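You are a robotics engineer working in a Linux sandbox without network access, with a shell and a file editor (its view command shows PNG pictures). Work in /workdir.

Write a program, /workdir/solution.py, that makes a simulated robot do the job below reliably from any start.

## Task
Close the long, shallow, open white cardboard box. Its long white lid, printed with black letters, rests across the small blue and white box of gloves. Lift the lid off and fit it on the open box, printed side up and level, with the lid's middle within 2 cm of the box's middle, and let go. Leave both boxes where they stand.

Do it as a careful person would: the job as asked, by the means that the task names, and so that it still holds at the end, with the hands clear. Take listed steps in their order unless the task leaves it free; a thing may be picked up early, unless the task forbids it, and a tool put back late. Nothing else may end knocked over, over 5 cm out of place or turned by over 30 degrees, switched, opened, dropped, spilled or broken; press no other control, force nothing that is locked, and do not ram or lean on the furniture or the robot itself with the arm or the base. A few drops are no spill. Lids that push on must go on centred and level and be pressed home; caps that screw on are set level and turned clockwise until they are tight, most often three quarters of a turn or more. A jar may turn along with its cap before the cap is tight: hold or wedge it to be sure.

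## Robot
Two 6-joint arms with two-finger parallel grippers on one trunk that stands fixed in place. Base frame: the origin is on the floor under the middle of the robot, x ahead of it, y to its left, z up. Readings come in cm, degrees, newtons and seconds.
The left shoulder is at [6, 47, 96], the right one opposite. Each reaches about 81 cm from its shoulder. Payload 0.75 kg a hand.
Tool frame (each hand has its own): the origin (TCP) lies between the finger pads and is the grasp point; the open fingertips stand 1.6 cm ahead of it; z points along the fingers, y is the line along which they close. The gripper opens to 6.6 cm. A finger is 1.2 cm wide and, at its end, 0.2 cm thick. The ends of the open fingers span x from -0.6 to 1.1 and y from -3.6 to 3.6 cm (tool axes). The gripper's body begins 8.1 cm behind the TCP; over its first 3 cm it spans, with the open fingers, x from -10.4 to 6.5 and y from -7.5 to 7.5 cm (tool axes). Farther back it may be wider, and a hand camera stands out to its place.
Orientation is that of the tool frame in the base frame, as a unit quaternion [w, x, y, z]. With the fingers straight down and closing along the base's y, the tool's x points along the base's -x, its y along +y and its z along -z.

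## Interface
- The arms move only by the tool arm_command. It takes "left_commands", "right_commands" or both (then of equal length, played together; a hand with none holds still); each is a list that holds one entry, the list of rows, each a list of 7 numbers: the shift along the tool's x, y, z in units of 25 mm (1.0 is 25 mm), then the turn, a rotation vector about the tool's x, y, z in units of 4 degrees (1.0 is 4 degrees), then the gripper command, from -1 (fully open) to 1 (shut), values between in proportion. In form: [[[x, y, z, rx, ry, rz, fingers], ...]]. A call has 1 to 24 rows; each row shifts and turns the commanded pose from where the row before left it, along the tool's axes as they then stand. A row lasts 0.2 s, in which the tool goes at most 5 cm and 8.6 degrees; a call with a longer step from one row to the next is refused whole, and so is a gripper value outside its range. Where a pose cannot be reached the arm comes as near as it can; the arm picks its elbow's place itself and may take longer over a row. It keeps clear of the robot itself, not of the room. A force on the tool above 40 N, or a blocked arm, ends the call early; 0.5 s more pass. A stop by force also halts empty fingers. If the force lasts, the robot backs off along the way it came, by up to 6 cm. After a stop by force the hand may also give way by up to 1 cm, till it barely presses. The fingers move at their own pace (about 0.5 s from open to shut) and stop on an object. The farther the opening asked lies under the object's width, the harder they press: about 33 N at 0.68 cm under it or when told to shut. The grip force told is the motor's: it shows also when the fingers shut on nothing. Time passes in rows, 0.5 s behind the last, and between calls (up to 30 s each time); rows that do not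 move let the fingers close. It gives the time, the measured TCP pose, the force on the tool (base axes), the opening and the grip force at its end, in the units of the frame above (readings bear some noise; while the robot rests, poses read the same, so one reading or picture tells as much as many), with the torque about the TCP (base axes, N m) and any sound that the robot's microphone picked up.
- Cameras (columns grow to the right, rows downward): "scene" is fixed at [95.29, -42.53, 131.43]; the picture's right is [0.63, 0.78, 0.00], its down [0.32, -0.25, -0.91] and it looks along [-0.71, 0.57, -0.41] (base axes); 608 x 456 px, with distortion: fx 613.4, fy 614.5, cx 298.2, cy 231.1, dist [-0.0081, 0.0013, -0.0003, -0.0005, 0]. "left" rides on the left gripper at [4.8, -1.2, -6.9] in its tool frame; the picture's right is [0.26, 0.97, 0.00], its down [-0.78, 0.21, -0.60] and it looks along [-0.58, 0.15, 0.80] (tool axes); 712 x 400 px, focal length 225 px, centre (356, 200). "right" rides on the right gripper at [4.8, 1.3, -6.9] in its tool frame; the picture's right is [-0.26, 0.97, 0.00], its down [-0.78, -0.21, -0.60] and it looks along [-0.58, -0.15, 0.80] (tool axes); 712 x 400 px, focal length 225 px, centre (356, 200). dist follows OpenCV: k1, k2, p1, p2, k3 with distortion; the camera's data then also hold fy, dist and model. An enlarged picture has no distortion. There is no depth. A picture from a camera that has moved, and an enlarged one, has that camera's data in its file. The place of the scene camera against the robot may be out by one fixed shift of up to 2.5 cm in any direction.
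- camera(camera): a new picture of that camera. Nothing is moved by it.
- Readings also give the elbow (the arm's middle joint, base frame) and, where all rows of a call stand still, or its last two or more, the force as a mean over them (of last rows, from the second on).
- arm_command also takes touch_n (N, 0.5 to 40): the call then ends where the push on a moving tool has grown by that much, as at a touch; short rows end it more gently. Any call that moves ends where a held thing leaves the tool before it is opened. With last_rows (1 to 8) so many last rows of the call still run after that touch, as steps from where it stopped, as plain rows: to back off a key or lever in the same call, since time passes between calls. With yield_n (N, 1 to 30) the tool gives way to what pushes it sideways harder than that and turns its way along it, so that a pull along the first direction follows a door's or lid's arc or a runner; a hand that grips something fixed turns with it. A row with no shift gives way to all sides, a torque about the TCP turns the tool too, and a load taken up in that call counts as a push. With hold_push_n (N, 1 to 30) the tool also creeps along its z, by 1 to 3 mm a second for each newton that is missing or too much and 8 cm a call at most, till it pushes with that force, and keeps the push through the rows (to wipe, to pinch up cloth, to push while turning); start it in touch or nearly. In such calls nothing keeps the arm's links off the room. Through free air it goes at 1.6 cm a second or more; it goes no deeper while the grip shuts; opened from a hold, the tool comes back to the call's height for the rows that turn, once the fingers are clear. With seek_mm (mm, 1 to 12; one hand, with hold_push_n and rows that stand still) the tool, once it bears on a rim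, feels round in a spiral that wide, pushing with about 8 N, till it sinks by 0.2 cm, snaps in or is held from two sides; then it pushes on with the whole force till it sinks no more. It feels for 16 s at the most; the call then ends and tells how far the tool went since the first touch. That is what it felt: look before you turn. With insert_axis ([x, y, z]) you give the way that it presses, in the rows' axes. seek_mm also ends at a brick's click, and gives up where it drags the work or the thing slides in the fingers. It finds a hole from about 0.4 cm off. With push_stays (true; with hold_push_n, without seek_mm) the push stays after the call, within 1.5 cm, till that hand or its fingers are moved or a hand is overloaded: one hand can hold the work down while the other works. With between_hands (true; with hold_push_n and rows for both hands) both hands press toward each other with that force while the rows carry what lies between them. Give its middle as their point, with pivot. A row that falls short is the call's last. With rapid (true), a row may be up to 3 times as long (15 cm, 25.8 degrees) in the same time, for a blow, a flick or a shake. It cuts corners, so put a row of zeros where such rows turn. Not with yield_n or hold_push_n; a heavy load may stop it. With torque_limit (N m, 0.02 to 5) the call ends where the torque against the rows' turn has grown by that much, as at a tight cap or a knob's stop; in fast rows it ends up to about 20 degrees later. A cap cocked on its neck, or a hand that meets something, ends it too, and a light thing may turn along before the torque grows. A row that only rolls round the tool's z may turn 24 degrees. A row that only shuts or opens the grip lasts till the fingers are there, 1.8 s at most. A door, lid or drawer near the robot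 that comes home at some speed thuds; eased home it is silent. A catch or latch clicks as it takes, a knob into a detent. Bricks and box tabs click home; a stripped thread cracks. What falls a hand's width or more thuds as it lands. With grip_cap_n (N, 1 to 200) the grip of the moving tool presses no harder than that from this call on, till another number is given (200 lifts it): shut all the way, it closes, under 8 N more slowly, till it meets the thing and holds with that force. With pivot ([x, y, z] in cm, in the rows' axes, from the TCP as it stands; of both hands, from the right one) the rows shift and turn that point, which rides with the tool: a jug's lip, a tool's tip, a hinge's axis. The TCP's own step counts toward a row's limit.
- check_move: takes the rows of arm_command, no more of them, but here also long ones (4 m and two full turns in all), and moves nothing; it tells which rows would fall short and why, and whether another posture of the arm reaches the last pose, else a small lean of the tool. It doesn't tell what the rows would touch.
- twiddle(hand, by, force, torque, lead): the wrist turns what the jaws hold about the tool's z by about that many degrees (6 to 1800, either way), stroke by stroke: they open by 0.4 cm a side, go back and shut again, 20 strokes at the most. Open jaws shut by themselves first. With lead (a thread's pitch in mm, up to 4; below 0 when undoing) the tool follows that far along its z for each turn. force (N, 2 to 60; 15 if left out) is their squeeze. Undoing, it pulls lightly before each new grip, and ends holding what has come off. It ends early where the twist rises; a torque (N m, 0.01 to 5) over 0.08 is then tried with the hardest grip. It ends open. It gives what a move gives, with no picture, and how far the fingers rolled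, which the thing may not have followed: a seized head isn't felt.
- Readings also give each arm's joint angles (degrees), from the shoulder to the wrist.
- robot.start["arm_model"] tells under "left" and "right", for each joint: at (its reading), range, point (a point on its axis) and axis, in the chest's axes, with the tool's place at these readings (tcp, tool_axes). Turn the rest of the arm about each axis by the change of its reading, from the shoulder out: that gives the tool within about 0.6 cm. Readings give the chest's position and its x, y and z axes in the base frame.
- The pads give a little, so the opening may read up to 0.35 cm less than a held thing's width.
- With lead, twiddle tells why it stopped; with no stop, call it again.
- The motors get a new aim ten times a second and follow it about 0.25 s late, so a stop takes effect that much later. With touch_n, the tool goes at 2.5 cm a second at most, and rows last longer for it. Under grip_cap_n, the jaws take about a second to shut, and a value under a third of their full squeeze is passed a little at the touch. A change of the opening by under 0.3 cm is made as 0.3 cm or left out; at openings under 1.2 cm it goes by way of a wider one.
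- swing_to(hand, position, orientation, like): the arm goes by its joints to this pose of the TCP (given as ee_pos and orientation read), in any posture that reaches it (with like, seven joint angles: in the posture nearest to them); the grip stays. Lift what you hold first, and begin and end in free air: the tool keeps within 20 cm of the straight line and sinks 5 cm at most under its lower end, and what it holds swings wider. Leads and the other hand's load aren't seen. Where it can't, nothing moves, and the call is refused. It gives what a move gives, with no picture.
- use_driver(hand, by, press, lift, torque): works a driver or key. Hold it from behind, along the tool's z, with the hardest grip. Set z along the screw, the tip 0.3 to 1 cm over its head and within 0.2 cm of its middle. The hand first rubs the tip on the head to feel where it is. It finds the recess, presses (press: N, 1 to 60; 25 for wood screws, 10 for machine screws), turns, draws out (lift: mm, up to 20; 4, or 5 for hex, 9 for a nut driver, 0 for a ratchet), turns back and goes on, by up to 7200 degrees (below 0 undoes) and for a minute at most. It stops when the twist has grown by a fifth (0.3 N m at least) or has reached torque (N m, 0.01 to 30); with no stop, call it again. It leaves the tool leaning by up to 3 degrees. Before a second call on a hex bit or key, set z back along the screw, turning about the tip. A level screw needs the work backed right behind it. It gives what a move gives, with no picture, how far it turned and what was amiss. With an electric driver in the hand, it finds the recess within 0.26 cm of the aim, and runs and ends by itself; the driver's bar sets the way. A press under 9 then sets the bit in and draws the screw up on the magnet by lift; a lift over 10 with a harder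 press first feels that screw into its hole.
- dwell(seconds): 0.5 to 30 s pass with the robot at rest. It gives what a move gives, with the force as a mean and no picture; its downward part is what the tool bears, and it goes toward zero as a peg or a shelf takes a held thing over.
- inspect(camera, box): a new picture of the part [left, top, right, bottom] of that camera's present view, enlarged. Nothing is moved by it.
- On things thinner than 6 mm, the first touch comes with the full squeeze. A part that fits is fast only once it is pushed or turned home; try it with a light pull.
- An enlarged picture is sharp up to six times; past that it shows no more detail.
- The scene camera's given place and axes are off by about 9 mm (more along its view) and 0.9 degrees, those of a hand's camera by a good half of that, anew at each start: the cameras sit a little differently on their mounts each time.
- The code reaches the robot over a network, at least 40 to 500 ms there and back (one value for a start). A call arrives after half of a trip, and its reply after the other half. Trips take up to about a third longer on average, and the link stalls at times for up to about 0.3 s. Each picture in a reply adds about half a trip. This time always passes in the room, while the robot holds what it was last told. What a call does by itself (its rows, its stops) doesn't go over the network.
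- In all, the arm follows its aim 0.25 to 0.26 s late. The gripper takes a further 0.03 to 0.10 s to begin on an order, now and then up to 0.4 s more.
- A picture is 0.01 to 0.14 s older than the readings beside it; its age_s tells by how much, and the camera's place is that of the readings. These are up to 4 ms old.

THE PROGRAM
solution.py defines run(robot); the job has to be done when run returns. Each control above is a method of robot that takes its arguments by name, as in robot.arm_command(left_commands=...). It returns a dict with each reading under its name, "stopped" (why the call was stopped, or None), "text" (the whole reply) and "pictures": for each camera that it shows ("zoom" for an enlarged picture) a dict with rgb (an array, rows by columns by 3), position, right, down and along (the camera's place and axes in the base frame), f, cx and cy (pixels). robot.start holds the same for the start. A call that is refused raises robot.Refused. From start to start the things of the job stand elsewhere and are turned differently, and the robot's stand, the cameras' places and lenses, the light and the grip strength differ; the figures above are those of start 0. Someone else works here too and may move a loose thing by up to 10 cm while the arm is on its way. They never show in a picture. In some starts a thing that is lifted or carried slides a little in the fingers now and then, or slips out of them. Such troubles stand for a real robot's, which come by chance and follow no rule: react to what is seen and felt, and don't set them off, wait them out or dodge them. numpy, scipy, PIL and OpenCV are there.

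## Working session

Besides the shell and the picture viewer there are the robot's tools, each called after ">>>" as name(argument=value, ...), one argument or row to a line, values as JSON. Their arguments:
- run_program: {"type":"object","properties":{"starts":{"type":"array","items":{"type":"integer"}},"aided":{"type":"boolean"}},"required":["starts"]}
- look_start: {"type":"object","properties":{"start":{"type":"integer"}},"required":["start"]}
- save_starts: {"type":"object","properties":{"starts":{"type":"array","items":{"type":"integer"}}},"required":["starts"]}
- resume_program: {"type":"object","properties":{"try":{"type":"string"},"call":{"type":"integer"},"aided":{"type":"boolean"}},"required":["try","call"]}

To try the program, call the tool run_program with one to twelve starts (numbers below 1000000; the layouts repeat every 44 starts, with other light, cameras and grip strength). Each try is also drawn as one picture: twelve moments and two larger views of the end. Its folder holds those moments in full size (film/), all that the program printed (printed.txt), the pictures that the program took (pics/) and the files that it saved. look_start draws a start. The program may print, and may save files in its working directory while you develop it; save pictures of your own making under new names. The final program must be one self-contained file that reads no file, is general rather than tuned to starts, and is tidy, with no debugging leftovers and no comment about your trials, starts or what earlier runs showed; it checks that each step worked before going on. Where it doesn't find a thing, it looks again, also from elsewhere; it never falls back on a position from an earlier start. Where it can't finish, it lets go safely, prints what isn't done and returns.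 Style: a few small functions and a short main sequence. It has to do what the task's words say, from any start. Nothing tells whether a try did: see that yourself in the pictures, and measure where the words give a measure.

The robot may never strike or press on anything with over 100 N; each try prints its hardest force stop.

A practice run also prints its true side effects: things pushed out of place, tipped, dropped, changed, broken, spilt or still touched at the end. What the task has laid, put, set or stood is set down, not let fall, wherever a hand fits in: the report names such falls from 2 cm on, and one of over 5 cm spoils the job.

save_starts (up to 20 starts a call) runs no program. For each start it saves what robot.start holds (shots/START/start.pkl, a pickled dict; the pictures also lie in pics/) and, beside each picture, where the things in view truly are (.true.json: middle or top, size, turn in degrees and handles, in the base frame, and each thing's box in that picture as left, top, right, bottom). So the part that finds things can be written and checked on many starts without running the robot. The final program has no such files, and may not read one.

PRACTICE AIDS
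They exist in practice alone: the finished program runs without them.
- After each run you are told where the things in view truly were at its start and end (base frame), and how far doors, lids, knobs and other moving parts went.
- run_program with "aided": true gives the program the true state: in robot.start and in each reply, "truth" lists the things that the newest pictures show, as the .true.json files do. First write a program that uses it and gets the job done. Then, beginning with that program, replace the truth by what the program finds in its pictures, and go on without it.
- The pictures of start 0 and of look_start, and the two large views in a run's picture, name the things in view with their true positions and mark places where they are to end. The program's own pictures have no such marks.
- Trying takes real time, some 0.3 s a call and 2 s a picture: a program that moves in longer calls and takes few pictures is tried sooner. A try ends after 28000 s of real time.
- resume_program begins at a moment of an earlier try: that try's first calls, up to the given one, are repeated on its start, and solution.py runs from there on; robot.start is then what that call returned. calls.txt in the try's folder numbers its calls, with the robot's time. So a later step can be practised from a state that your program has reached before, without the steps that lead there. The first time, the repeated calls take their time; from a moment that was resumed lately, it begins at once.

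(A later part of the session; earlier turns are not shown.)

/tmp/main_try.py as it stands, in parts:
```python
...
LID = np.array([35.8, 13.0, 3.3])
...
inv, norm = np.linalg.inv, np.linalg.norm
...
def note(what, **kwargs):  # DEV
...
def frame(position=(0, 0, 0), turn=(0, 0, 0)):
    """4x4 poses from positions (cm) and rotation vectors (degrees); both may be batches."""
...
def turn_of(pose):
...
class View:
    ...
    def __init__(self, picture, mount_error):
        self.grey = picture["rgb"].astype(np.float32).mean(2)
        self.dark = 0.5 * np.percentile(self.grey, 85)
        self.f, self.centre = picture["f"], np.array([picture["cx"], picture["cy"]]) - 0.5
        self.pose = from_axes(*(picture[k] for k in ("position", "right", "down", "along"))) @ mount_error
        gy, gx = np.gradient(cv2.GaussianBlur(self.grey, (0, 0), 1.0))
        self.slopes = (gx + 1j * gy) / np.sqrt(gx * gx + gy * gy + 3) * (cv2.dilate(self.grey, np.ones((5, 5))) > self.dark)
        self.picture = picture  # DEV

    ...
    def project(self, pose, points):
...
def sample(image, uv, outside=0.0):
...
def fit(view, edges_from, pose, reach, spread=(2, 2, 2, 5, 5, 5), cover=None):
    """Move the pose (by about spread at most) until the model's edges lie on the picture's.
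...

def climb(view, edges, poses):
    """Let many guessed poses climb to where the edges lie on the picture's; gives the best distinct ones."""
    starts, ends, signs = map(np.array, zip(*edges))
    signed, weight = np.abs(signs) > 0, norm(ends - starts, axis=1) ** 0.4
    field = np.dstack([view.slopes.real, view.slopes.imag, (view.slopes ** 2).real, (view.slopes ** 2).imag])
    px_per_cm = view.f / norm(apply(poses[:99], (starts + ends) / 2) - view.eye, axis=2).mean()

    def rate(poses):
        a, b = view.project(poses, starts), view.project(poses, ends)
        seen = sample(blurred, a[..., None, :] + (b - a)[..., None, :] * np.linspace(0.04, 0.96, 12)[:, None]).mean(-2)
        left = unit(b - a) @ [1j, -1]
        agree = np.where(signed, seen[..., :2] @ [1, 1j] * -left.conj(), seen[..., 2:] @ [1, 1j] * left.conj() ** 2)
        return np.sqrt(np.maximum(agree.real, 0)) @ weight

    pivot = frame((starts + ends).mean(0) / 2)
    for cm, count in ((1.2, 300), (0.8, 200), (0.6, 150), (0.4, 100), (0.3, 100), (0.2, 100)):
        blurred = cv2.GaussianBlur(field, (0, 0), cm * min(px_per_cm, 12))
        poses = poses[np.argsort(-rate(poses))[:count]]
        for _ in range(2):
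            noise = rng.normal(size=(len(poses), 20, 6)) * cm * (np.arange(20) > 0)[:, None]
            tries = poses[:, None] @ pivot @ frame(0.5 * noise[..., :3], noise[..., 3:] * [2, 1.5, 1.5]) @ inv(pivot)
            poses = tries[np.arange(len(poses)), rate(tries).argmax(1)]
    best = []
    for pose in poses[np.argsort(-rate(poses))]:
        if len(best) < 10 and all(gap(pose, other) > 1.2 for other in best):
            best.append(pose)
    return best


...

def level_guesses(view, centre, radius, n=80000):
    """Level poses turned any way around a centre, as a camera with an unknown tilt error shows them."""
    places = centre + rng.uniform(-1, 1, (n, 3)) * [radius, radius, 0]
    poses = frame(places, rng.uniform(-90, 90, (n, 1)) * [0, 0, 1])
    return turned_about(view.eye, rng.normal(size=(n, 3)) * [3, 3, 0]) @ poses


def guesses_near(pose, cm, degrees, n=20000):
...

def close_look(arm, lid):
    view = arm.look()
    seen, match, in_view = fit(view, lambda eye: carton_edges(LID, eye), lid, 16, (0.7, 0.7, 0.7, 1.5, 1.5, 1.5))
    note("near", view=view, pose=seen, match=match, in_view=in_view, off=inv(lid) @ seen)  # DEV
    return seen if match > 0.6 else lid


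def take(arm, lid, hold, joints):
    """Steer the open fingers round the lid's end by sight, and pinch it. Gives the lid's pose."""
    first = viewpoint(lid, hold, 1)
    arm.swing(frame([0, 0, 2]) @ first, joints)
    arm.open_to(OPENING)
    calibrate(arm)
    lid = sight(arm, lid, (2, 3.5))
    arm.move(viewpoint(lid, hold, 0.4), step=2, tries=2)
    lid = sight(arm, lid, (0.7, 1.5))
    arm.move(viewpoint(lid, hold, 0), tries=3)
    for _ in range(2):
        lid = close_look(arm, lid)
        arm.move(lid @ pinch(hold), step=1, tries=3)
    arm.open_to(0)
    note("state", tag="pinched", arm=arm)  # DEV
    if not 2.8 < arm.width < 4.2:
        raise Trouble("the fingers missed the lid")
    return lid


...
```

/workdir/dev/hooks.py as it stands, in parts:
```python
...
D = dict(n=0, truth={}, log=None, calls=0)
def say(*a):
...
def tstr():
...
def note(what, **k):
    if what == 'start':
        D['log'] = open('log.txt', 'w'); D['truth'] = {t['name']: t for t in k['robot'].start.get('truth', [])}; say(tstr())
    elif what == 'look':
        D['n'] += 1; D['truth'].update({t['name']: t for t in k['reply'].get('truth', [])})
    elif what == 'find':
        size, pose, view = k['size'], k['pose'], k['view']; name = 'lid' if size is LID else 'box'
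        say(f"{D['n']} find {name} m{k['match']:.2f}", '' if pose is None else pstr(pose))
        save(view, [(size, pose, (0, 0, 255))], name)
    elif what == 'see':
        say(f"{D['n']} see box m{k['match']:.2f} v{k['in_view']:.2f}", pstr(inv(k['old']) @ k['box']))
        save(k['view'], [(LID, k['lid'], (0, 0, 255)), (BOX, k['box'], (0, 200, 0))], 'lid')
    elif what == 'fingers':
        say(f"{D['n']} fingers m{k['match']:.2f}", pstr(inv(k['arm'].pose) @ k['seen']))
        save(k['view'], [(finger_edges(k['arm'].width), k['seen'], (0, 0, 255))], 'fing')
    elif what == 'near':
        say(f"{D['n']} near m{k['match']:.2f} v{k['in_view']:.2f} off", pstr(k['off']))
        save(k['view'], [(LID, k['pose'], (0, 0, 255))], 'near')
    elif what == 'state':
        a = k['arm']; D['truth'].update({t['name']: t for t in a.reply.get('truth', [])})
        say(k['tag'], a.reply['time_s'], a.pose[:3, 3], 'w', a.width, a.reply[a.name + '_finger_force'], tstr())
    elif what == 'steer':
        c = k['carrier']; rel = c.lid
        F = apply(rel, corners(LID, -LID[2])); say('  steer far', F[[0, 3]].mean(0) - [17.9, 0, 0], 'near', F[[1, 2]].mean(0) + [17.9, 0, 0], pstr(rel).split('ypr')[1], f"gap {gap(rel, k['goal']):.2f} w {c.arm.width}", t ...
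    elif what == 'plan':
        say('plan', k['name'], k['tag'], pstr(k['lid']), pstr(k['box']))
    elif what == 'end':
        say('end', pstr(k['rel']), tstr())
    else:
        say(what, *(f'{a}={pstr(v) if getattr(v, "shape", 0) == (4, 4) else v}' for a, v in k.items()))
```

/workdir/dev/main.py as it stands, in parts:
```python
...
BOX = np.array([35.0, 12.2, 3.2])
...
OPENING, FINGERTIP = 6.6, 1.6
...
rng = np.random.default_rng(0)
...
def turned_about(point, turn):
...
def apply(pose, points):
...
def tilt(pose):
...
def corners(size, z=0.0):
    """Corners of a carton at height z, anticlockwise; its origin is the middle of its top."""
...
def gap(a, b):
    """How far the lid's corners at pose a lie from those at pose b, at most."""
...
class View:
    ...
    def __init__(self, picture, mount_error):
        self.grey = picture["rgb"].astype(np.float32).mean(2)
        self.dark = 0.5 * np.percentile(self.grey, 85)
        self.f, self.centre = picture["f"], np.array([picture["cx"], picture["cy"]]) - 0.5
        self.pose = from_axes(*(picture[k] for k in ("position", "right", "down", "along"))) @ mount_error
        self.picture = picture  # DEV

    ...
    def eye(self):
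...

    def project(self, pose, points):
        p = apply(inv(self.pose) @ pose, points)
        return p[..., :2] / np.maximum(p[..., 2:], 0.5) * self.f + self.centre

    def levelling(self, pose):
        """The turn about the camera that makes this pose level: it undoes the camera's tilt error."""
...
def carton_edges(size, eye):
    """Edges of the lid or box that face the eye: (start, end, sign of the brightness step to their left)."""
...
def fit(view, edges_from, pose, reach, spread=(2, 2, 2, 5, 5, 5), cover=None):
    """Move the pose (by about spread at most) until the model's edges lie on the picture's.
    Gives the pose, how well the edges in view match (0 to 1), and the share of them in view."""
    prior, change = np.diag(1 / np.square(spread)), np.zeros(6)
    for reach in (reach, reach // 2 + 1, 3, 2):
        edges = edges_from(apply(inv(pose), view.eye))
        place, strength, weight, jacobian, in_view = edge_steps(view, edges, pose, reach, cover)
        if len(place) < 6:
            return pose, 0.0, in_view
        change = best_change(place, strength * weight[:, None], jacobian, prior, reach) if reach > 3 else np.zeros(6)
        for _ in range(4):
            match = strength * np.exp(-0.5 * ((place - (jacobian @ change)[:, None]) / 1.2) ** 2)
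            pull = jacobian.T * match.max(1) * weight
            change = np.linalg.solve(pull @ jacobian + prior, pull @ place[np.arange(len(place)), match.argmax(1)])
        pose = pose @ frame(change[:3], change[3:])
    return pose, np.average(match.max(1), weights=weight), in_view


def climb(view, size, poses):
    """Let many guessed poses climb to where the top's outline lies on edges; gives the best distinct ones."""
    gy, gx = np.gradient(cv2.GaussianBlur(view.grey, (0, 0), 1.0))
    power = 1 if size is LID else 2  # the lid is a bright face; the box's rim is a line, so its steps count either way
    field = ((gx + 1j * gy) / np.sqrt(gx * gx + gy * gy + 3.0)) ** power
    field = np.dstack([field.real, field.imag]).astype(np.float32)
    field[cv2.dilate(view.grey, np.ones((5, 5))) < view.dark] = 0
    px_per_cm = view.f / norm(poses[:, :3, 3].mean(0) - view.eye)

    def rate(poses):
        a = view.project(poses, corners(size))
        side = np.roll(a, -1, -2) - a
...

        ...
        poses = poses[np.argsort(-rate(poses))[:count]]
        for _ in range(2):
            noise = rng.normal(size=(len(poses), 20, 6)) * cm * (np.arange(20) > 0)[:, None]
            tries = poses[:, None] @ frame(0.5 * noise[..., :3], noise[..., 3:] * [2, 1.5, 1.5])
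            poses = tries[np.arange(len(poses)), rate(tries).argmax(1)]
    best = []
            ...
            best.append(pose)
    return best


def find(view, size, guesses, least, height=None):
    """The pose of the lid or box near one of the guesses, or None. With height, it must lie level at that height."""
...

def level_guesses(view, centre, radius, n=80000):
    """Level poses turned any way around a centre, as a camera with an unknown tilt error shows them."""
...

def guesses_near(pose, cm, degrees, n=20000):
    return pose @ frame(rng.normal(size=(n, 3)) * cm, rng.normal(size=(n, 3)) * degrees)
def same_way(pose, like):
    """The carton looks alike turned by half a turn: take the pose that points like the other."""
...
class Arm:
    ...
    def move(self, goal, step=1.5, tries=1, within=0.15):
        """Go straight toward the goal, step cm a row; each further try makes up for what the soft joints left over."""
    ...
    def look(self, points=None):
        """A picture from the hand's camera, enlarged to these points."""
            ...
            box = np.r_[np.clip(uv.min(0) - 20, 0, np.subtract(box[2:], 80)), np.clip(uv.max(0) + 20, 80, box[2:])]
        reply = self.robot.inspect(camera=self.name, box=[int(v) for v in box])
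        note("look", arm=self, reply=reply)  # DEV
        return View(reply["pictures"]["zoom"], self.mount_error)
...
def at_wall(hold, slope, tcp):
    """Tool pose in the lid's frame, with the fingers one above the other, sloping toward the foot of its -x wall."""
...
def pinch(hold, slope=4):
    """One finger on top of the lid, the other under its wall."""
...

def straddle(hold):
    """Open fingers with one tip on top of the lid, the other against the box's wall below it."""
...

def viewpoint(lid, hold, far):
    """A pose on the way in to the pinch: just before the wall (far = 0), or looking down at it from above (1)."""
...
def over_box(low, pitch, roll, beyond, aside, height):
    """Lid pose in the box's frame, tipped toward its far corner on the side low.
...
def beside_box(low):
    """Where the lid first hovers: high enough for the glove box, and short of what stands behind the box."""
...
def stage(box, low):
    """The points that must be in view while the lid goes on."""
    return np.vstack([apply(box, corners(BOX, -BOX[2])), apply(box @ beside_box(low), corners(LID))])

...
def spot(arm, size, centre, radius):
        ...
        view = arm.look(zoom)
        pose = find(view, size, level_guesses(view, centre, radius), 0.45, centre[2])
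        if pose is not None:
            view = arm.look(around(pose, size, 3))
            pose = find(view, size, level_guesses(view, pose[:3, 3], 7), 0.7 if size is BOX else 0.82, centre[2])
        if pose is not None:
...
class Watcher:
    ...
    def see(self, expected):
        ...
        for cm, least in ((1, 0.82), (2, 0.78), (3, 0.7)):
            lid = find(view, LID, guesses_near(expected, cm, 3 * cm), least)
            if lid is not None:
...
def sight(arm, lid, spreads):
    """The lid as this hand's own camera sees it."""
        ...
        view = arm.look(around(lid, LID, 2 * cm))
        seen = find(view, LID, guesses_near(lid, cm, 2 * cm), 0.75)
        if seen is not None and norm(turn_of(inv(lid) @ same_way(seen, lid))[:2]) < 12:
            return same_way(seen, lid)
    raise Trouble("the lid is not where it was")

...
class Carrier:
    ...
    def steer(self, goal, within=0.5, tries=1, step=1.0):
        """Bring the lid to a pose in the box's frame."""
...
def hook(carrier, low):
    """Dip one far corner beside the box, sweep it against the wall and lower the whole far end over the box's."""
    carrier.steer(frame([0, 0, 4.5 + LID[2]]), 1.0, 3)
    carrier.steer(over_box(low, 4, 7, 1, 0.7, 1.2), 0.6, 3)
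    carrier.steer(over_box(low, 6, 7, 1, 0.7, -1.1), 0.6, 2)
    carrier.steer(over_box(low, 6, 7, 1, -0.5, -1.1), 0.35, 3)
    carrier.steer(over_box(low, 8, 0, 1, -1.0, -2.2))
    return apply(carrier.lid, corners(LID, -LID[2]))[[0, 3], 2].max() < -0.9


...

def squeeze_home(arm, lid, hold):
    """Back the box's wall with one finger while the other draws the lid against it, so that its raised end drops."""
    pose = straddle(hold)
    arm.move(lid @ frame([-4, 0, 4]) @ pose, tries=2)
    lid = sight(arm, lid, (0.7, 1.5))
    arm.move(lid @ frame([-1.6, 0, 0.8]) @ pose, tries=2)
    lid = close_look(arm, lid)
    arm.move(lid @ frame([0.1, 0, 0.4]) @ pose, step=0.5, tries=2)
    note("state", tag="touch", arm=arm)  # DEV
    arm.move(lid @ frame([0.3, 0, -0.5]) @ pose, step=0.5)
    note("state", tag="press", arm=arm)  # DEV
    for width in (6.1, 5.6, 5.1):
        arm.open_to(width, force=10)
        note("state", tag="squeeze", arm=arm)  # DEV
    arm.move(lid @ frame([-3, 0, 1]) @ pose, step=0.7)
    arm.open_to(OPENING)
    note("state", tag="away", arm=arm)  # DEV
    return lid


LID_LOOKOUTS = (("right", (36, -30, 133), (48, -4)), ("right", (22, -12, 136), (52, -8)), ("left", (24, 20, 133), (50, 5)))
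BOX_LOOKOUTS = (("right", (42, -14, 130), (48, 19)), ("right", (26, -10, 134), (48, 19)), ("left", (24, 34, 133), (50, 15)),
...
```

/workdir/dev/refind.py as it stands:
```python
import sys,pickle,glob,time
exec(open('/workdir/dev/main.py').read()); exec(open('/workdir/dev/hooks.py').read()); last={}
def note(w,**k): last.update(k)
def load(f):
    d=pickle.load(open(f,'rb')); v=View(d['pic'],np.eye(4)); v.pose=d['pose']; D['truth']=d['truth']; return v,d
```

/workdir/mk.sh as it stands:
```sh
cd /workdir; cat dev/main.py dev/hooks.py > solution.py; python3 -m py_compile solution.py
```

View /tmp/a.png

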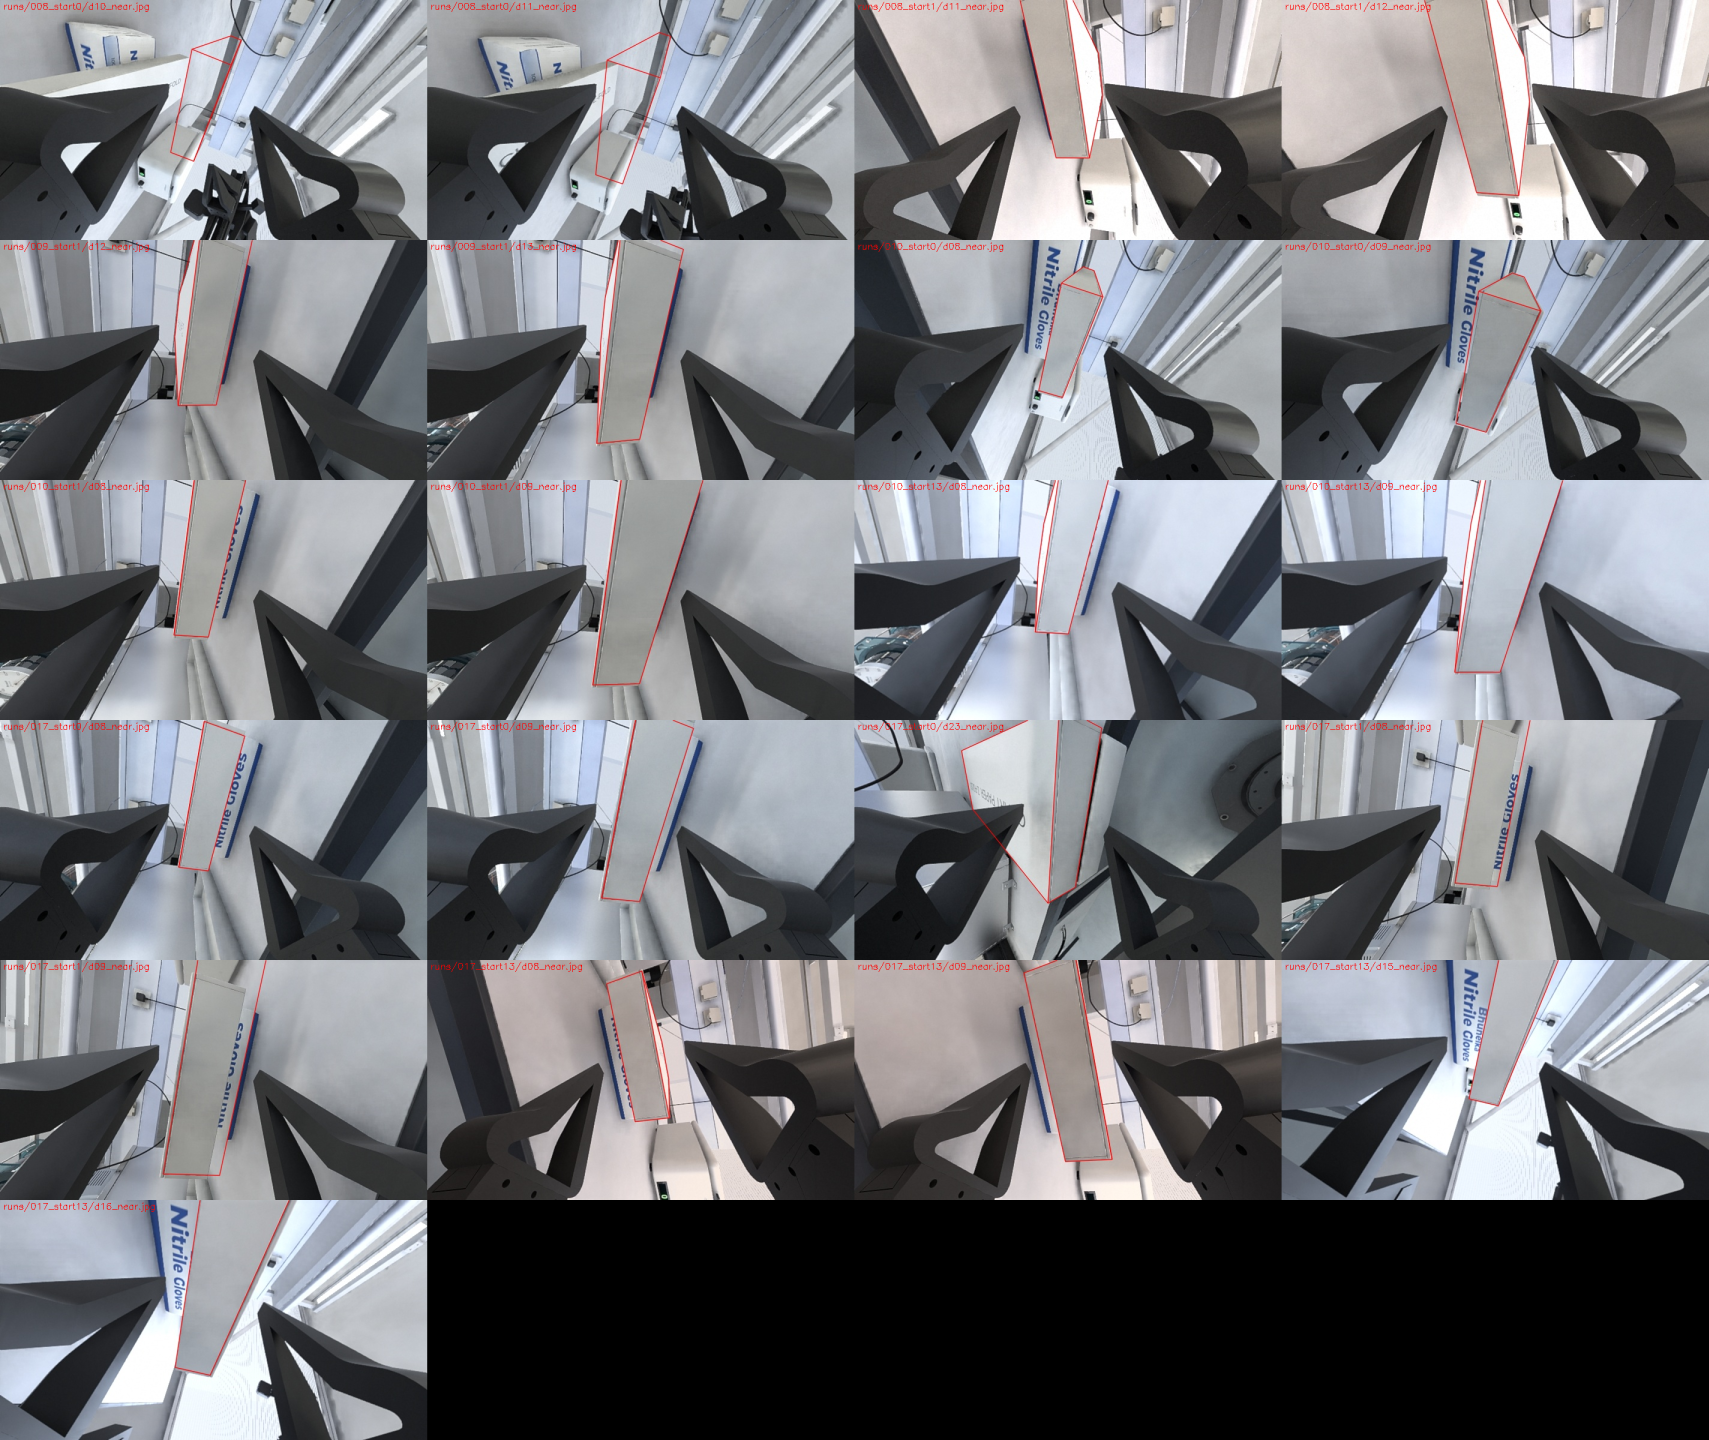

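```bash
cd /workdir; cp dev/main.py /tmp/main_old.py; python3 - <<'E'
s=open('/tmp/main_try.py').read()
a=s.index('def close_look('); b=s.index('def take(')
s=s[:a]+s[b:]
a=s.index('def level_guesses')
s=s[:a]+'''def find_wall(view, lid):
    """The lid's pose from close up, where only its end wall shows: a plain face between four edges. None if unclear."""
    to_wall = frame([-LID[0] / 2, 0, -LID[2] / 2])
    face = np.array([[0, 1, 1], [0, -1, 1], [0, -1, -1], [0, 1, -1]]) * LID / 2
    edges = [(a, b, 0) for a, b in zip(face, np.roll(face, -1, 0))]
    inside = np.array(list(itertools.product([0], np.linspace(-6, 6, 40), np.linspace(-1.5, 1.2, 40))))
    found = []
    for wall in climb(view, edges, guesses_near(lid @ to_wall, 0.8, 1.5), turns=0.7):
        wall, match, in_view = fit(view, lambda eye: edges, wall, 8, (0.5, 0.5, 0.5, 1.5, 0.7, 1.5))
        clutter = np.mean(sample(np.abs(view.slopes), view.project(wall, inside)) > 0.7)
        change = inv(lid @ to_wall) @ wall
        stray = (norm(change[:3, 3]) / 8) ** 2 + (norm(turn_of(change)) / 30) ** 2
        found.append((match * (in_view + 2) / 3 - 2 * clutter - stray, wall @ inv(to_wall)))
    match, pose = max(found, key=lambda f: f[0])
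    note("near", view=view, pose=pose, match=match, in_view=0, off=inv(lid @ to_wall) @ pose @ to_wall)  # DEV
    return pose if match > 0.5 else None


'''+s[a:]
s=s.replace('def climb(view, edges, poses):','def climb(view, edges, poses, turns=1.5):').replace("noise[..., 3:] * [2, 1.5, 1.5]","turns * noise[..., 3:]")
s=s.replace('''        self.slopes = (gx + 1j * gy) / np.sqrt(gx * gx + gy * gy + 3) * (cv2.dilate(self.grey, np.ones((5, 5))) > self.dark)
''','''        lit = cv2.dilate(self.grey, np.ones((5, 5))) > self.dark
        self.slopes = np.complex64(lit * (gx + 1j * gy) / np.sqrt(gx * gx + gy * gy + 3))
''')
open('dev/main.py','w').write(s)
E
cat > /tmp/tn.py <<'E'
exec(open('/workdir/dev/refind.py').read())
import multiprocessing as mp
def job(f):
    global rng
    v,d=load(f); p0=d['items'][0][1]; W=frame([-LID[0]/2,0,-LID[2]/2]); out=[]; t=time.time()
    r=np.random.default_rng(1)
    for k in range(5):
        g=p0@W@frame(r.normal(size=3)*0.6*(k>0), r.normal(size=3)*1.2*(k>0))@inv(W)
        find_wall(v,g); o=inv(p0@W)@last['pose']@W
        out.append(f"m{last['match']:.2f} {o[0,3]:5.2f} {o[2,3]:5.2f}")
    return f[14:]+' '+' | '.join(out)+f' {(time.time()-t)/5:.1f}s'
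fs=sorted(glob.glob('/workdir/runs/0*/*near.pkl'))[2:]
for l in mp.Pool(4).map(job,fs): print(l)
E
nproc; OMP_NUM_THREADS=1 python3 /tmp/tn.py
```

```text
2
008_start1/d11_near.pkl m0.79  0.43 -0.24 | m0.84 -0.05  0.01 | m0.71  0.59 -0.32 | m0.83  0.28 -0.08 | m0.76  0.04 -0.02 1.0s
008_start1/d12_near.pkl m0.87  0.06 -0.03 | m0.86  0.08 -0.03 | m0.87  0.08 -0.03 | m0.86  0.05 -0.02 | m0.82  0.05 -0.02 0.7s
009_start1/d12_near.pkl m0.84  1.31 -0.15 | m0.45  0.02 -0.01 | m0.81  1.37 -0.16 | m0.79  1.40 -0.16 | m0.67  1.17 -0.12 0.8s
009_start1/d13_near.pkl m0.91  0.08 -0.03 | m0.90  0.38 -0.22 | m0.90  0.08 -0.03 | m0.89  0.38 -0.21 | m0.82  0.08 -0.03 0.8s
010_start0/d08_near.pkl m0.88  0.14 -0.04 | m0.87  0.15 -0.03 | m0.87  0.22 -0.03 | m0.86  0.15 -0.03 | m0.05 -3.54 -0.16 1.0s
010_start0/d09_near.pkl m0.88  0.14  0.18 | m0.89  0.12  0.21 | m0.86  0.32  0.07 | m0.87  0.08  0.22 | m0.79  0.32  0.06 0.7s
010_start1/d08_near.pkl m-0.03 -2.10 -0.10 | m0.01 -2.00 -0.11 | m-0.12 -2.35  0.00 | m0.05 -1.90 -0.12 | m-0.02 -2.29 -0.00 0.5s
010_start1/d09_near.pkl m0.83  0.57 -0.26 | m0.81  0.48 -0.24 | m0.79  0.44 -0.23 | m0.83  0.46 -0.18 | m0.77  0.32 -0.18 0.3s
010_start13/d08_near.pkl m0.01 -1.92  0.05 | m0.13 -1.82  0.03 | m0.09 -1.93  0.11 | m0.10 -1.46 -0.09 | m-0.09 -1.85  0.11 0.5s
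010_start13/d09_near.pkl m0.85  0.61 -0.31 | m0.85  0.61 -0.31 | m0.84  0.58 -0.31 | m0.82  0.40 -0.21 | m0.80  0.02 -0.01 0.7s
017_start0/d08_near.pkl m-0.20 -3.24 -0.17 | m-0.18 -3.14 -0.17 | m-0.18 -3.24 -0.15 | m-0.18 -3.22 -0.16 | m-0.11 -3.30 -0.16 0.7s
017_start0/d09_near.pkl m0.25 -1.05 -0.07 | m0.23 -1.17 -0.08 | m0.24 -1.17  0.01 | m0.42 -1.12 -0.08 | m0.20 -1.74  0.13 0.7s
017_start0/d23_near.pkl m0.59  0.13 -0.12 | m0.59  0.15 -0.14 | m0.58  0.15 -0.14 | m0.58  0.13 -0.12 | m0.51  0.12 -0.11 0.6s
017_start1/d08_near.pkl m-0.02 -1.67  0.07 | m0.04 -1.45  0.00 | m-0.01 -1.66  0.07 | m0.16 -1.58  0.00 | m0.37 -1.46 -0.00 0.7s
017_start1/d09_near.pkl m0.83  1.62  0.25 | m0.50  1.16  0.06 | m0.79  1.58  0.25 | m0.74  1.57  0.30 | m0.62  1.58  0.26 0.7s
017_start13/d08_near.pkl m0.30 -2.30  0.02 | m0.32 -2.01 -0.10 | m0.33 -2.31  0.02 | m0.34 -2.02 -0.09 | m0.32 -2.30  0.01 0.6s
017_start13/d09_near.pkl m0.90  0.00  0.00 | m0.88  0.01  0.01 | m0.88  0.17  0.00 | m0.89  0.00  0.00 | m0.83  0.01  0.00 0.7s
017_start13/d15_near.pkl m0.86  0.84 -0.06 | m0.85 -0.02  0.01 | m0.82  0.89 -0.06 | m0.82  0.88 -0.06 | m0.37 -0.09 -0.02 0.5s
017_start13/d16_near.pkl m0.89  0.01 -0.01 | m0.88  0.01 -0.02 | m0.89  0.01 -0.01 | m0.87  0.01 -0.02 | m0.84  0.01 -0.01 0.3s
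```

```bash
cd /workdir; python3 - <<'E'
s=open('dev/main.py').read()
a=s.index('def find_wall('); b=s.index('def level_guesses')
s=s[:a]+'''def find_wall(view, lid):
    """The lid's pose from close up, where only its end wall shows: a plain face between four edges. None if unclear."""
    to_wall = frame([-LID[0] / 2, 0, -LID[2] / 2])
    face = np.array([[0, 1, 1], [0, -1, 1], [0, -1, -1], [0, 1, -1]]) * LID / 2
    edges = [(a, b, 0) for a, b in zip(face, np.roll(face, -1, 0))]
    inside = np.array(list(itertools.product([0], np.linspace(-5.5, 5.5, 8), np.linspace(-1.4, 1.1, 8))))
    busy = cv2.GaussianBlur(np.float32(np.abs(view.slopes) > 0.7), (0, 0), 2)

    def doubt(walls):
        change = inv(lid @ to_wall) @ walls
        stray = np.square(change[..., :3, 3] / 8).sum(-1) + np.square(change[..., :3, :3] - np.eye(3)).sum((-1, -2)) * 2
        return stray + 2 * sample(busy, view.project(walls, inside)).mean(-1)

    found = []
    for wall in climb(view, edges, guesses_near(lid @ to_wall, 0.8, 1.5), 0.7, doubt):
        wall, match, in_view = fit(view, lambda eye: edges, wall, 8, (0.5, 0.5, 0.5, 1.5, 0.7, 1.5))
        found.append((match * (in_view + 2) / 3 - doubt(wall), wall @ inv(to_wall)))
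    match, pose = max(found, key=lambda f: f[0])
    note("near", view=view, pose=pose, match=match, in_view=0, off=inv(lid @ to_wall) @ pose @ to_wall)  # DEV
    return pose if match > 0.5 else None


'''+s[b:]
s=s.replace('def climb(view, edges, poses, turns=1.5):','def climb(view, edges, poses, turns=1.5, doubt=lambda poses: 0):')
s=s.replace("return np.sqrt(np.maximum(agree.real, 0)) @ weight","return np.sqrt(np.maximum(agree.real, 0)) @ weight / weight.sum() - doubt(poses)")
open('dev/main.py','w').write(s)
E
OMP_NUM_THREADS=1 python3 /tmp/tn.py
```

```text
008_start1/d11_near.pkl m0.78  0.04 -0.02 | m0.80 -0.08  0.02 | m0.75  0.60 -0.30 | m0.79 -0.01  0.00 | m0.68  0.57 -0.29 0.5s
008_start1/d12_near.pkl m0.84 -0.01  0.00 | m0.84  0.02 -0.01 | m0.85  0.05 -0.02 | m0.85  0.05 -0.02 | m0.80  0.08 -0.03 0.4s
009_start1/d12_near.pkl m0.81  1.21 -0.13 | m0.80  1.21 -0.13 | m0.79  1.31 -0.15 | m0.79  1.47 -0.17 | m0.68 -0.04  0.00 1.2s
009_start1/d13_near.pkl m0.89  0.08 -0.03 | m0.89  0.07 -0.03 | m0.88  0.06 -0.03 | m0.87  0.06 -0.03 | m0.80  0.06 -0.02 1.2s
010_start0/d08_near.pkl m0.84  0.15 -0.03 | m0.83  0.15 -0.03 | m0.83  0.15 -0.03 | m0.82  0.23 -0.02 | m0.76  0.23 -0.03 1.1s
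010_start0/d09_near.pkl m0.87  0.12  0.21 | m0.87  0.14  0.19 | m0.88  0.13  0.20 | m0.87  0.12  0.21 | m0.82  0.13  0.20 0.5s
010_start1/d08_near.pkl m0.82 -0.01  0.00 | m0.80 -0.04  0.00 | m0.81 -0.03  0.00 | m0.81  0.01  0.00 | m0.75  0.00  0.00 1.1s
010_start1/d09_near.pkl m0.83  0.55 -0.26 | m0.80  0.35 -0.18 | m0.82  0.51 -0.26 | m0.83  0.47 -0.18 | m0.75 -0.14  0.00 1.2s
010_start13/d08_near.pkl m0.78  0.88 -0.32 | m0.77  0.87 -0.32 | m0.79  0.89 -0.33 | m0.83  0.19 -0.02 | m0.77 -0.03 -0.00 0.7s
010_start13/d09_near.pkl m0.82  0.41 -0.21 | m0.86  0.55 -0.30 | m0.84  0.39 -0.21 | m0.86  0.03 -0.01 | m0.79  0.00 -0.01 1.2s
017_start0/d08_near.pkl m0.85 -0.02  0.00 | m0.85 -0.02  0.00 | m0.83  0.02 -0.01 | m0.83  0.03 -0.01 | m0.80  0.00 -0.00 0.4s
017_start0/d09_near.pkl m0.82  0.03  0.00 | m0.82 -0.05  0.00 | m0.82 -0.04 -0.00 | m0.82 -0.02 -0.00 | m0.77 -0.45  0.15 0.4s
017_start0/d23_near.pkl m0.52 -0.03  0.02 | m0.52  0.54 -0.34 | m0.54  0.11 -0.10 | m0.54  0.13 -0.12 | m0.40  0.19 -0.32 1.0s
017_start1/d08_near.pkl m0.79  1.29  0.23 | m0.81  1.37  0.23 | m0.77  1.37  0.23 | m0.77  1.27  0.24 | m0.65  1.27  0.23 0.5s
017_start1/d09_near.pkl m0.82  1.61  0.25 | m0.81  1.58  0.25 | m0.78  1.55  0.29 | m0.77  1.43  0.28 | m0.55 -0.31  0.14 1.1s
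017_start13/d08_near.pkl m0.90  0.03 -0.01 | m0.87 -0.03  0.00 | m0.89  0.04 -0.01 | m0.89  0.04 -0.01 | m0.84  0.06 -0.01 0.5s
017_start13/d09_near.pkl m0.87  0.45 -0.20 | m0.87  0.00  0.00 | m0.85 -0.04  0.00 | m0.87  0.00  0.00 | m0.79  0.40 -0.19 0.4s
017_start13/d15_near.pkl m0.83  0.88 -0.06 | m0.84 -0.01  0.00 | m0.84 -0.01  0.00 | m0.83 -0.07  0.01 | m0.79  0.01 -0.00 0.8s
017_start13/d16_near.pkl m0.88  0.01 -0.01 | m0.85  0.00 -0.00 | m0.88  0.00 -0.01 | m0.85 -0.00  0.00 | m0.83  0.01 -0.01 0.9s
```

```bash
cd /workdir; python3 - <<'E'
s=open('dev/main.py').read()
a=s.index("        gy, gx = np.gradient(cv2.GaussianBlur(self.grey"); b=s.index("        self.picture = picture  # DEV")
s=s[:a]+s[b:]
s=s.replace('''    def project(self, pose, points):''','''    def slopes(self):
        """The brightness gradient as complex numbers, near 1 in size on any edge and 0 on the dark arms."""
        gy, gx = np.gradient(cv2.GaussianBlur(self.grey, (0, 0), 1.0))
        lit = cv2.dilate(self.grey, np.ones((5, 5))) > self.dark
        return np.complex64(lit * (gx + 1j * gy) / np.sqrt(gx * gx + gy * gy + 3))

    def project(self, pose, points):''')
s=s.replace("    field = np.dstack([view.slopes.real, view.slopes.imag, (view.slopes ** 2).real, (view.slopes ** 2).imag])\n","    field = np.dstack([view.slopes(), view.slopes() ** 2]).view(np.float32)\n")
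s=s.replace("    busy = cv2.GaussianBlur(np.float32(np.abs(view.slopes) > 0.7), (0, 0), 2)\n","    view.grey = cv2.medianBlur(view.grey, 5)\n    busy = cv2.GaussianBlur(np.float32(np.abs(view.slopes()) > 0.7), (0, 0), 2)\n")
open('dev/main.py','w').write(s)
E
sed -i 's/v,d=load(f); p0/v,d=load(f); g0=v.grey.copy(); p0/; s/        find_wall(v,g)/        v.grey=g0; find_wall(v,g)/; s/Pool(4)/Pool(2)/' /tmp/tn.py; OMP_NUM_THREADS=1 python3 /tmp/tn.py
```

```text
008_start1/d11_near.pkl m0.79  0.03 -0.01 | m0.74 -0.04  0.01 | m0.78  0.03 -0.01 | m0.78  0.11 -0.03 | m0.73  0.08 -0.02 0.4s
008_start1/d12_near.pkl m0.81  0.05 -0.02 | m0.81  0.06 -0.02 | m0.81  0.14 -0.05 | m0.81  0.08 -0.03 | m0.77  0.11 -0.04 0.4s
009_start1/d12_near.pkl m0.64  1.23 -0.14 | m0.62  1.26 -0.14 | m0.60  1.18 -0.13 | m0.61  1.23 -0.14 | m0.66 -0.12  0.02 0.4s
009_start1/d13_near.pkl m0.82 -0.03 -0.00 | m0.82 -0.02 -0.00 | m0.82  0.09 -0.03 | m0.81 -0.02 -0.00 | m0.75 -0.03 -0.00 0.4s
010_start0/d08_near.pkl m0.80 -0.11 -0.01 | m0.79 -0.11 -0.00 | m0.80 -0.11 -0.00 | m0.78 -0.12  0.00 | m0.74 -0.12 -0.01 0.4s
010_start0/d09_near.pkl m0.79  0.04  0.18 | m0.78  0.04  0.17 | m0.78  0.04  0.18 | m0.78  0.03  0.18 | m0.72  0.04  0.18 0.4s
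010_start1/d08_near.pkl m0.74 -0.12 -0.01 | m0.73 -0.10 -0.01 | m0.74 -0.14 -0.01 | m0.72 -0.10 -0.01 | m0.60 -0.06 -0.01 0.4s
010_start1/d09_near.pkl m0.81  0.03 -0.00 | m0.81  0.02 -0.00 | m0.81  0.02 -0.00 | m0.80  0.00 -0.00 | m0.73 -0.02  0.00 0.4s
010_start13/d08_near.pkl m0.77  0.04 -0.01 | m0.76  0.10 -0.02 | m0.76  0.05 -0.01 | m0.74  0.03 -0.01 | m0.70  0.03 -0.01 0.4s
010_start13/d09_near.pkl m0.83  0.05 -0.01 | m0.83  0.05 -0.01 | m0.83  0.05 -0.01 | m0.80  0.01 -0.01 | m0.76  0.05 -0.01 0.4s
017_start0/d08_near.pkl m0.72 -0.27  0.04 | m0.72 -0.24  0.04 | m0.72 -0.25  0.04 | m0.73 -0.23  0.05 | m0.68 -0.23  0.04 0.4s
017_start0/d09_near.pkl m0.65 -0.38  0.15 | m0.66 -0.36  0.15 | m0.66 -0.38  0.15 | m0.64 -0.38  0.15 | m0.62 -0.34  0.15 0.4s
017_start0/d23_near.pkl m0.57 -0.10  0.09 | m0.55  0.58 -0.36 | m0.55  0.64 -0.42 | m0.53  0.17 -0.15 | m0.52  0.01 -0.01 0.4s
017_start1/d08_near.pkl m0.72  1.04  0.23 | m0.71  1.05  0.23 | m0.69  1.05  0.23 | m0.68  1.00  0.25 | m0.58 -2.10  1.10 0.4s
017_start1/d09_near.pkl m0.73  1.42  0.28 | m0.73  1.42  0.28 | m0.69  1.43  0.29 | m0.70  1.42  0.28 | m0.41 -0.32  0.11 0.4s
017_start13/d08_near.pkl m0.85 -0.19  0.02 | m0.85 -0.20  0.02 | m0.85 -0.20  0.02 | m0.84 -0.19  0.02 | m0.80 -0.20  0.02 0.4s
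017_start13/d09_near.pkl m0.77 -0.00  0.00 | m0.77  0.01  0.00 | m0.77 -0.01  0.00 | m0.77 -0.01  0.00 | m0.72 -0.00  0.00 0.4s
017_start13/d15_near.pkl m0.81 -0.04 -0.01 | m0.81 -0.04 -0.01 | m0.81 -0.05 -0.01 | m0.82 -0.06 -0.00 | m0.76 -0.05 -0.01 0.4s
017_start13/d16_near.pkl m0.83  0.01 -0.01 | m0.83 -0.02  0.02 | m0.83  0.01 -0.01 | m0.84 -0.02  0.02 | m0.78  0.01 -0.01 0.4s
```

```bash
cd /workdir; ls runs | tr '\n' ' '; d=$(ls -d runs/016*); awk '/^def shim/,0' $d/solution.py | tail -n +7; cat $d/log.txt | cut -c1-200
```

```text
002_start1 004_start0 005_start0 006_start0 006_start18 006_start25 006_start28 006_start4 006_start9 007_start1 007_start13 007_start18 007_start4 008_start0 008_start1 009_start0 009_start1 010_start0 010_start1 010_start13 011_start0 012_start0 013_start0 014_start0 015_start0 016_start0 017_start0 017_start1 017_start13 def run(robot):
    arms = shim(robot); arm = arms['left']; arm.grip = -1
    fwd = apply(frame(turn=[0,0,11]), [1,0,0]); up = np.array([0,0,1.])
    s = np.sign(arm.pose[2,1])
    def low(p=None): return apply(arm.pose if p is None else p,[0.25,-s*3.3,1.6])
    def top(p=None): return apply(arm.pose if p is None else p,[0.25,s*3.3,1.6])
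    def st(tag):
        note("state", tag=tag + f" T{np.degrees(np.arcsin(-arm.pose[2,2])):.0f} low {low()} top {top()}", arm=arm)
    st('start')
    axis = unit(np.cross([0, 0, 1], arm.pose[:3, 2]))
    p0 = turned_about(low(), 4.5*axis) @ arm.pose
    p0 = frame(np.array([26.35,20.9,91.3]) - low(p0)) @ p0
    arm.move(frame(-1.5*fwd+0.7*up) @ p0, step=1, tries=2); st('behind')
    arm.move(frame(0.2*fwd+0.7*up) @ p0, step=0.5, tries=2); st('touch')
    p1 = frame(0.2*fwd-0.4*up) @ p0
    arm.move(p1, step=0.5); st('press')
    for i in range(3):
        arm.move(frame(0.1*fwd) @ turned_about(top(), -4*axis) @ arm.pose, step=0.5); st('rock')
    arm.move(frame(-3*fwd+2*up)@arm.pose); st('away')
    print(open('log.txt').read())
L[44.3 20.0 93.4] y11 t5 z[90.2 96.6] B[44.1 19.9] y-169
start T47 low [24.05 20.82 93.02] top [28.86 21.61 97.48] 67.0 [25.47 20.66 96.41] w 6.58 0.2 L[44.3 20.0 93.4] y11 t5 z[90.2 96.6] B[44.1 19.9] y-169
behind T52 low [24.86 20.48 92.4 ] top [29.99 21.41 96.44] 69.0 [26.53 20.44 95.67] w 6.58 0.1 L[44.3 20.0 93.4] y11 t5 z[90.2 96.6] B[44.1 19.9] y-169
touch T52 low [26.65 20.93 91.98] top [31.77 21.84 96.05] 71.1 [28.32 20.85 95.26] w 6.58 0.2 L[45.2 20.1 93.4] y11 t5 z[90.2 96.6] B[44.9 20.0] y-169
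press T52 low [26.78 20.5  91.37] top [31.88 21.45 95.45] 72.3 [28.43 20.47 94.66] w 6.58 0.1 L[45.2 20.1 93.4] y11 t5 z[90.2 96.6] B[44.9 20.0] y-169
rock T48 low [27.1  20.46 90.98] top [31.95 21.3  95.38] 73.6 [28.55 20.36 94.36] w 6.59 0.9 L[45.4 20.1 93.4] y11 t5 z[90.2 96.6] B[45.1 20.0] y-169
rock T44 low [27.52 20.58 90.68] top [32.05 21.34 95.42] 75.0 [28.73 20.42 94.15] w 6.59 1.5 L[45.7 20.2 93.4] y11 t5 z[90.2 96.6] B[45.5 20.0] y-169
rock T40 low [27.93 20.75 90.27] top [32.13 21.4  95.32] 76.3 [28.9  20.51 93.81] w 6.58 0.6 L[45.9 20.2 92.3] y11 t1 z[90.2 94.4] B[45.8 20.1] y-169
away T39 low [25.07 20.9  91.13] top [29.27 21.35 96.19] 77.4 [26.04 20.52 94.65] w 6.58 0.0 L[45.9 20.2 91.9] y11 t0 z[90.2 93.5] B[45.8 20.1] y-169
```

```bash
cd /workdir; python3 - <<'E'
s=open('dev/main.py').read()
def rep(a,b,n=1):
    global s
    assert s.count(a)>=1,a
    s=s.replace(a,b)
def block(a,b,new):
    global s
    i=s.index(a); j=s.index(b,i); s=s[:i]+new+s[j:]
block('def find(view','def find_wall(','''def find(view, size, edges, guesses, plausible, least):
    """The best plausible pose of the lid or box near one of the guesses, or None."""
    found = []
    for pose in climb(view, edges, guesses):
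        reach = 4 + int(0.8 * view.f / norm(pose[:3, 3] - view.eye))
        pose, match, in_view = fit(view, lambda eye: carton_edges(size, eye), pose, reach)
        if plausible(pose) and in_view > 0.5:
            found.append((match * min(in_view + 0.25, 1), pose))
    match, pose = max(found, key=lambda f: f[0], default=(0, None))
    note("find", size=size, match=match, view=view, pose=pose)  # DEV
    return pose if match > least else None


def find_level(view, size, centre, radius, least, n=80000):
    """The lid or box lying level, turned any way, around a centre; the camera's own tilt is a little unsure."""
    poses = frame(centre + rng.uniform(-1, 1, (n, 3)) * [radius, radius, 0], rng.uniform(-90, 90, (n, 1)) * [0, 0, 1])
    guesses = turned_about(view.eye, rng.normal(size=(n, 3)) * [3, 3, 0]) @ poses
    outline = [(a, b, int(size is LID)) for a, b in zip(corners(size), np.roll(corners(size), -1, 0))]
    return find(view, size, outline, guesses,
                lambda pose: tilt(pose) < 12 and abs((view.levelling(pose) @ pose)[2, 3] - centre[2]) < 3, least)


def find_lid(view, expected, cm, least):
    """The lid within about cm of the expected pose."""
    edges = carton_edges(LID, apply(inv(expected), view.eye))
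    return find(view, LID, edges, guesses_near(expected, cm, 2.5 * cm),
                lambda pose: norm(turn_of(inv(expected) @ pose)[:2]) < 8 + 3 * cm and gap(pose, expected) < 5 * cm + 2, least)


''')
block('def level_guesses','def guesses_near','')
rep("find(view, size, level_guesses(view, centre, radius), 0.45, centre[2])","find_level(view, size, centre, radius, 0.45)")
rep("find(view, size, level_guesses(view, pose[:3, 3], 7), 0.7 if size is BOX else 0.82, centre[2])","find_level(view, size, np.r_[pose[:2, 3], centre[2]], 7, 0.65 if size is BOX else 0.82)")
rep("find(view, LID, guesses_near(expected, cm, 3 * cm), least)","find_lid(view, expected, cm, least)")
rep('''        seen = find(view, LID, guesses_near(lid, cm, 2 * cm), 0.75)
        if seen is not None and norm(turn_of(inv(lid) @ same_way(seen, lid))[:2]) < 12:
            return same_way(seen, lid)
''','''        seen = find_lid(view, lid, cm, 0.75)
        if seen is not None:
            return seen
''')
rep('''    for _ in range(2):
        lid = close_look(arm, lid)
        arm.move(lid @ pinch(hold), step=1, tries=3)
''','''    for _ in range(4):
        seen = find_wall(arm.look(), lid)
        lid = lid if seen is None else seen
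        if norm((lid @ pinch(hold) - arm.pose)[:3, 3]) < 0.3:
            break
        arm.move(lid @ pinch(hold), step=1, tries=3)
''')
block('def straddle(','def viewpoint(','''def straddle(hold, slope=41):
    """Open fingers with one tip on top of the lid, the other against the box's wall below it."""
    return frame([0.3, 0, LID[2] - OPENING * np.cos(np.radians(slope))]) @ at_wall(hold, slope, (-FINGERTIP, OPENING / 2))


''')
rep("return np.vstack([apply(box, corners(BOX, -BOX[2])), apply(box @ beside_box(low), corners(LID))])",
    "return apply(box, np.vstack([corners(BOX, -BOX[2]), corners(LID, 4 + LID[2]), apply(beside_box(low), corners(LID))]))")
rep("carrier.steer(frame([0, 0, 4.5 + LID[2]]), 1.0, 3)","carrier.steer(frame([0, 0, 4 + LID[2]]), 1.0, 3)")
rep('''    carrier.steer(over_box(low, 6, 7, 1, -0.5, -1.1), 0.35, 3)
    carrier.steer(over_box(low, 8, 0, 1, -1.0, -2.2))
    return apply(carrier.lid, corners(LID, -LID[2]))[[0, 3], 2].max() < -0.9
''','''    carrier.steer(over_box(low, 6, 7, 1, -0.7, -1.1), 0.5, 3)
    carrier.steer(over_box(low, 8, 0, 1, -1.0, -2.2))
    if apply(carrier.lid, corners(LID, -LID[2]))[[0, 3], 2].max() > -0.9:
        return False
    carrier.steer(over_box(low, 7.5, 0, -0.3, -0.8, -2.3), 0.6, 2)
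    return True
''')
block('def squeeze_home(','LID_LOOKOUTS','''def squeeze_home(arm, lid, hold):
    """Back the box's wall with one finger while the other draws the lid against it, so that its raised end drops."""
    pose = straddle(hold)
    arm.move(lid @ frame([-2.5, 0, 2]) @ pose, tries=2)
    lid = sight(arm, lid, (0.7, 1.5))
    arm.move(lid @ frame([-1, 0, 0.8]) @ pose, tries=2)
    lid = sight(arm, lid, (0.4, 1))
    arm.move(lid @ frame([-0.3, 0, 0]) @ pose, step=0.5, tries=2)
    note("state", tag="touch", arm=arm)  # DEV
    pivot = apply(pose, [0, hold[2] * OPENING / 2, FINGERTIP]) - [0, 0, 2]
    for degrees in (0, 5, 10, 15):
        arm.move(lid @ frame([-0.3, 0, -0.7]) @ turned_about(pivot, [0, -degrees, 0]) @ pose, step=0.5)
        note("state", tag="rock", arm=arm)  # DEV
    arm.move(frame([0, 0, 0.8]) @ arm.pose @ frame([0, 0, -1]), step=0.5)
    arm.move(frame([0, 0, 0.8]) @ arm.pose @ frame([0, 0, -3]))
    note("state", tag="away", arm=arm)  # DEV
    return lid


''')
rep("        reply = self.robot.inspect(camera=self.name, box=[int(v) for v in box])\n","        reply = self.robot.inspect(camera=self.name, box=[int(v) for v in box])\n")
open('dev/main.py','w').write(s)
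h=open('dev/hooks.py').read()
h=h.replace("""f"gap {gap(rel, k['goal']):.2f} w {c.arm.width}", tstr())""","""f"gap {gap(rel, k['goal']):.2f} w {c.arm.width} bite {(inv(c.in_hand)[0,3]+17.9+1.6):.1f}", tstr())""")
h=h.replace("""say(f"{D['n']} find {name} m{k['match']:.2f}",""","""say(f"{D['n']} find {name} m{k['match']:.2f} sat{(view.grey>253).mean():.2f}",""")
h=h.replace("""say(k['tag'], a.reply['time_s'], a.pose[:3, 3], 'w',""","""say(k['tag'], a.reply['time_s'], a.pose[:3, 3], f"s{np.degrees(np.arcsin(-a.pose[2,2])):.0f}", 'w',""")
open('dev/hooks.py','w').write(h)
E
sh mk.sh
```

```text
(no output)
```

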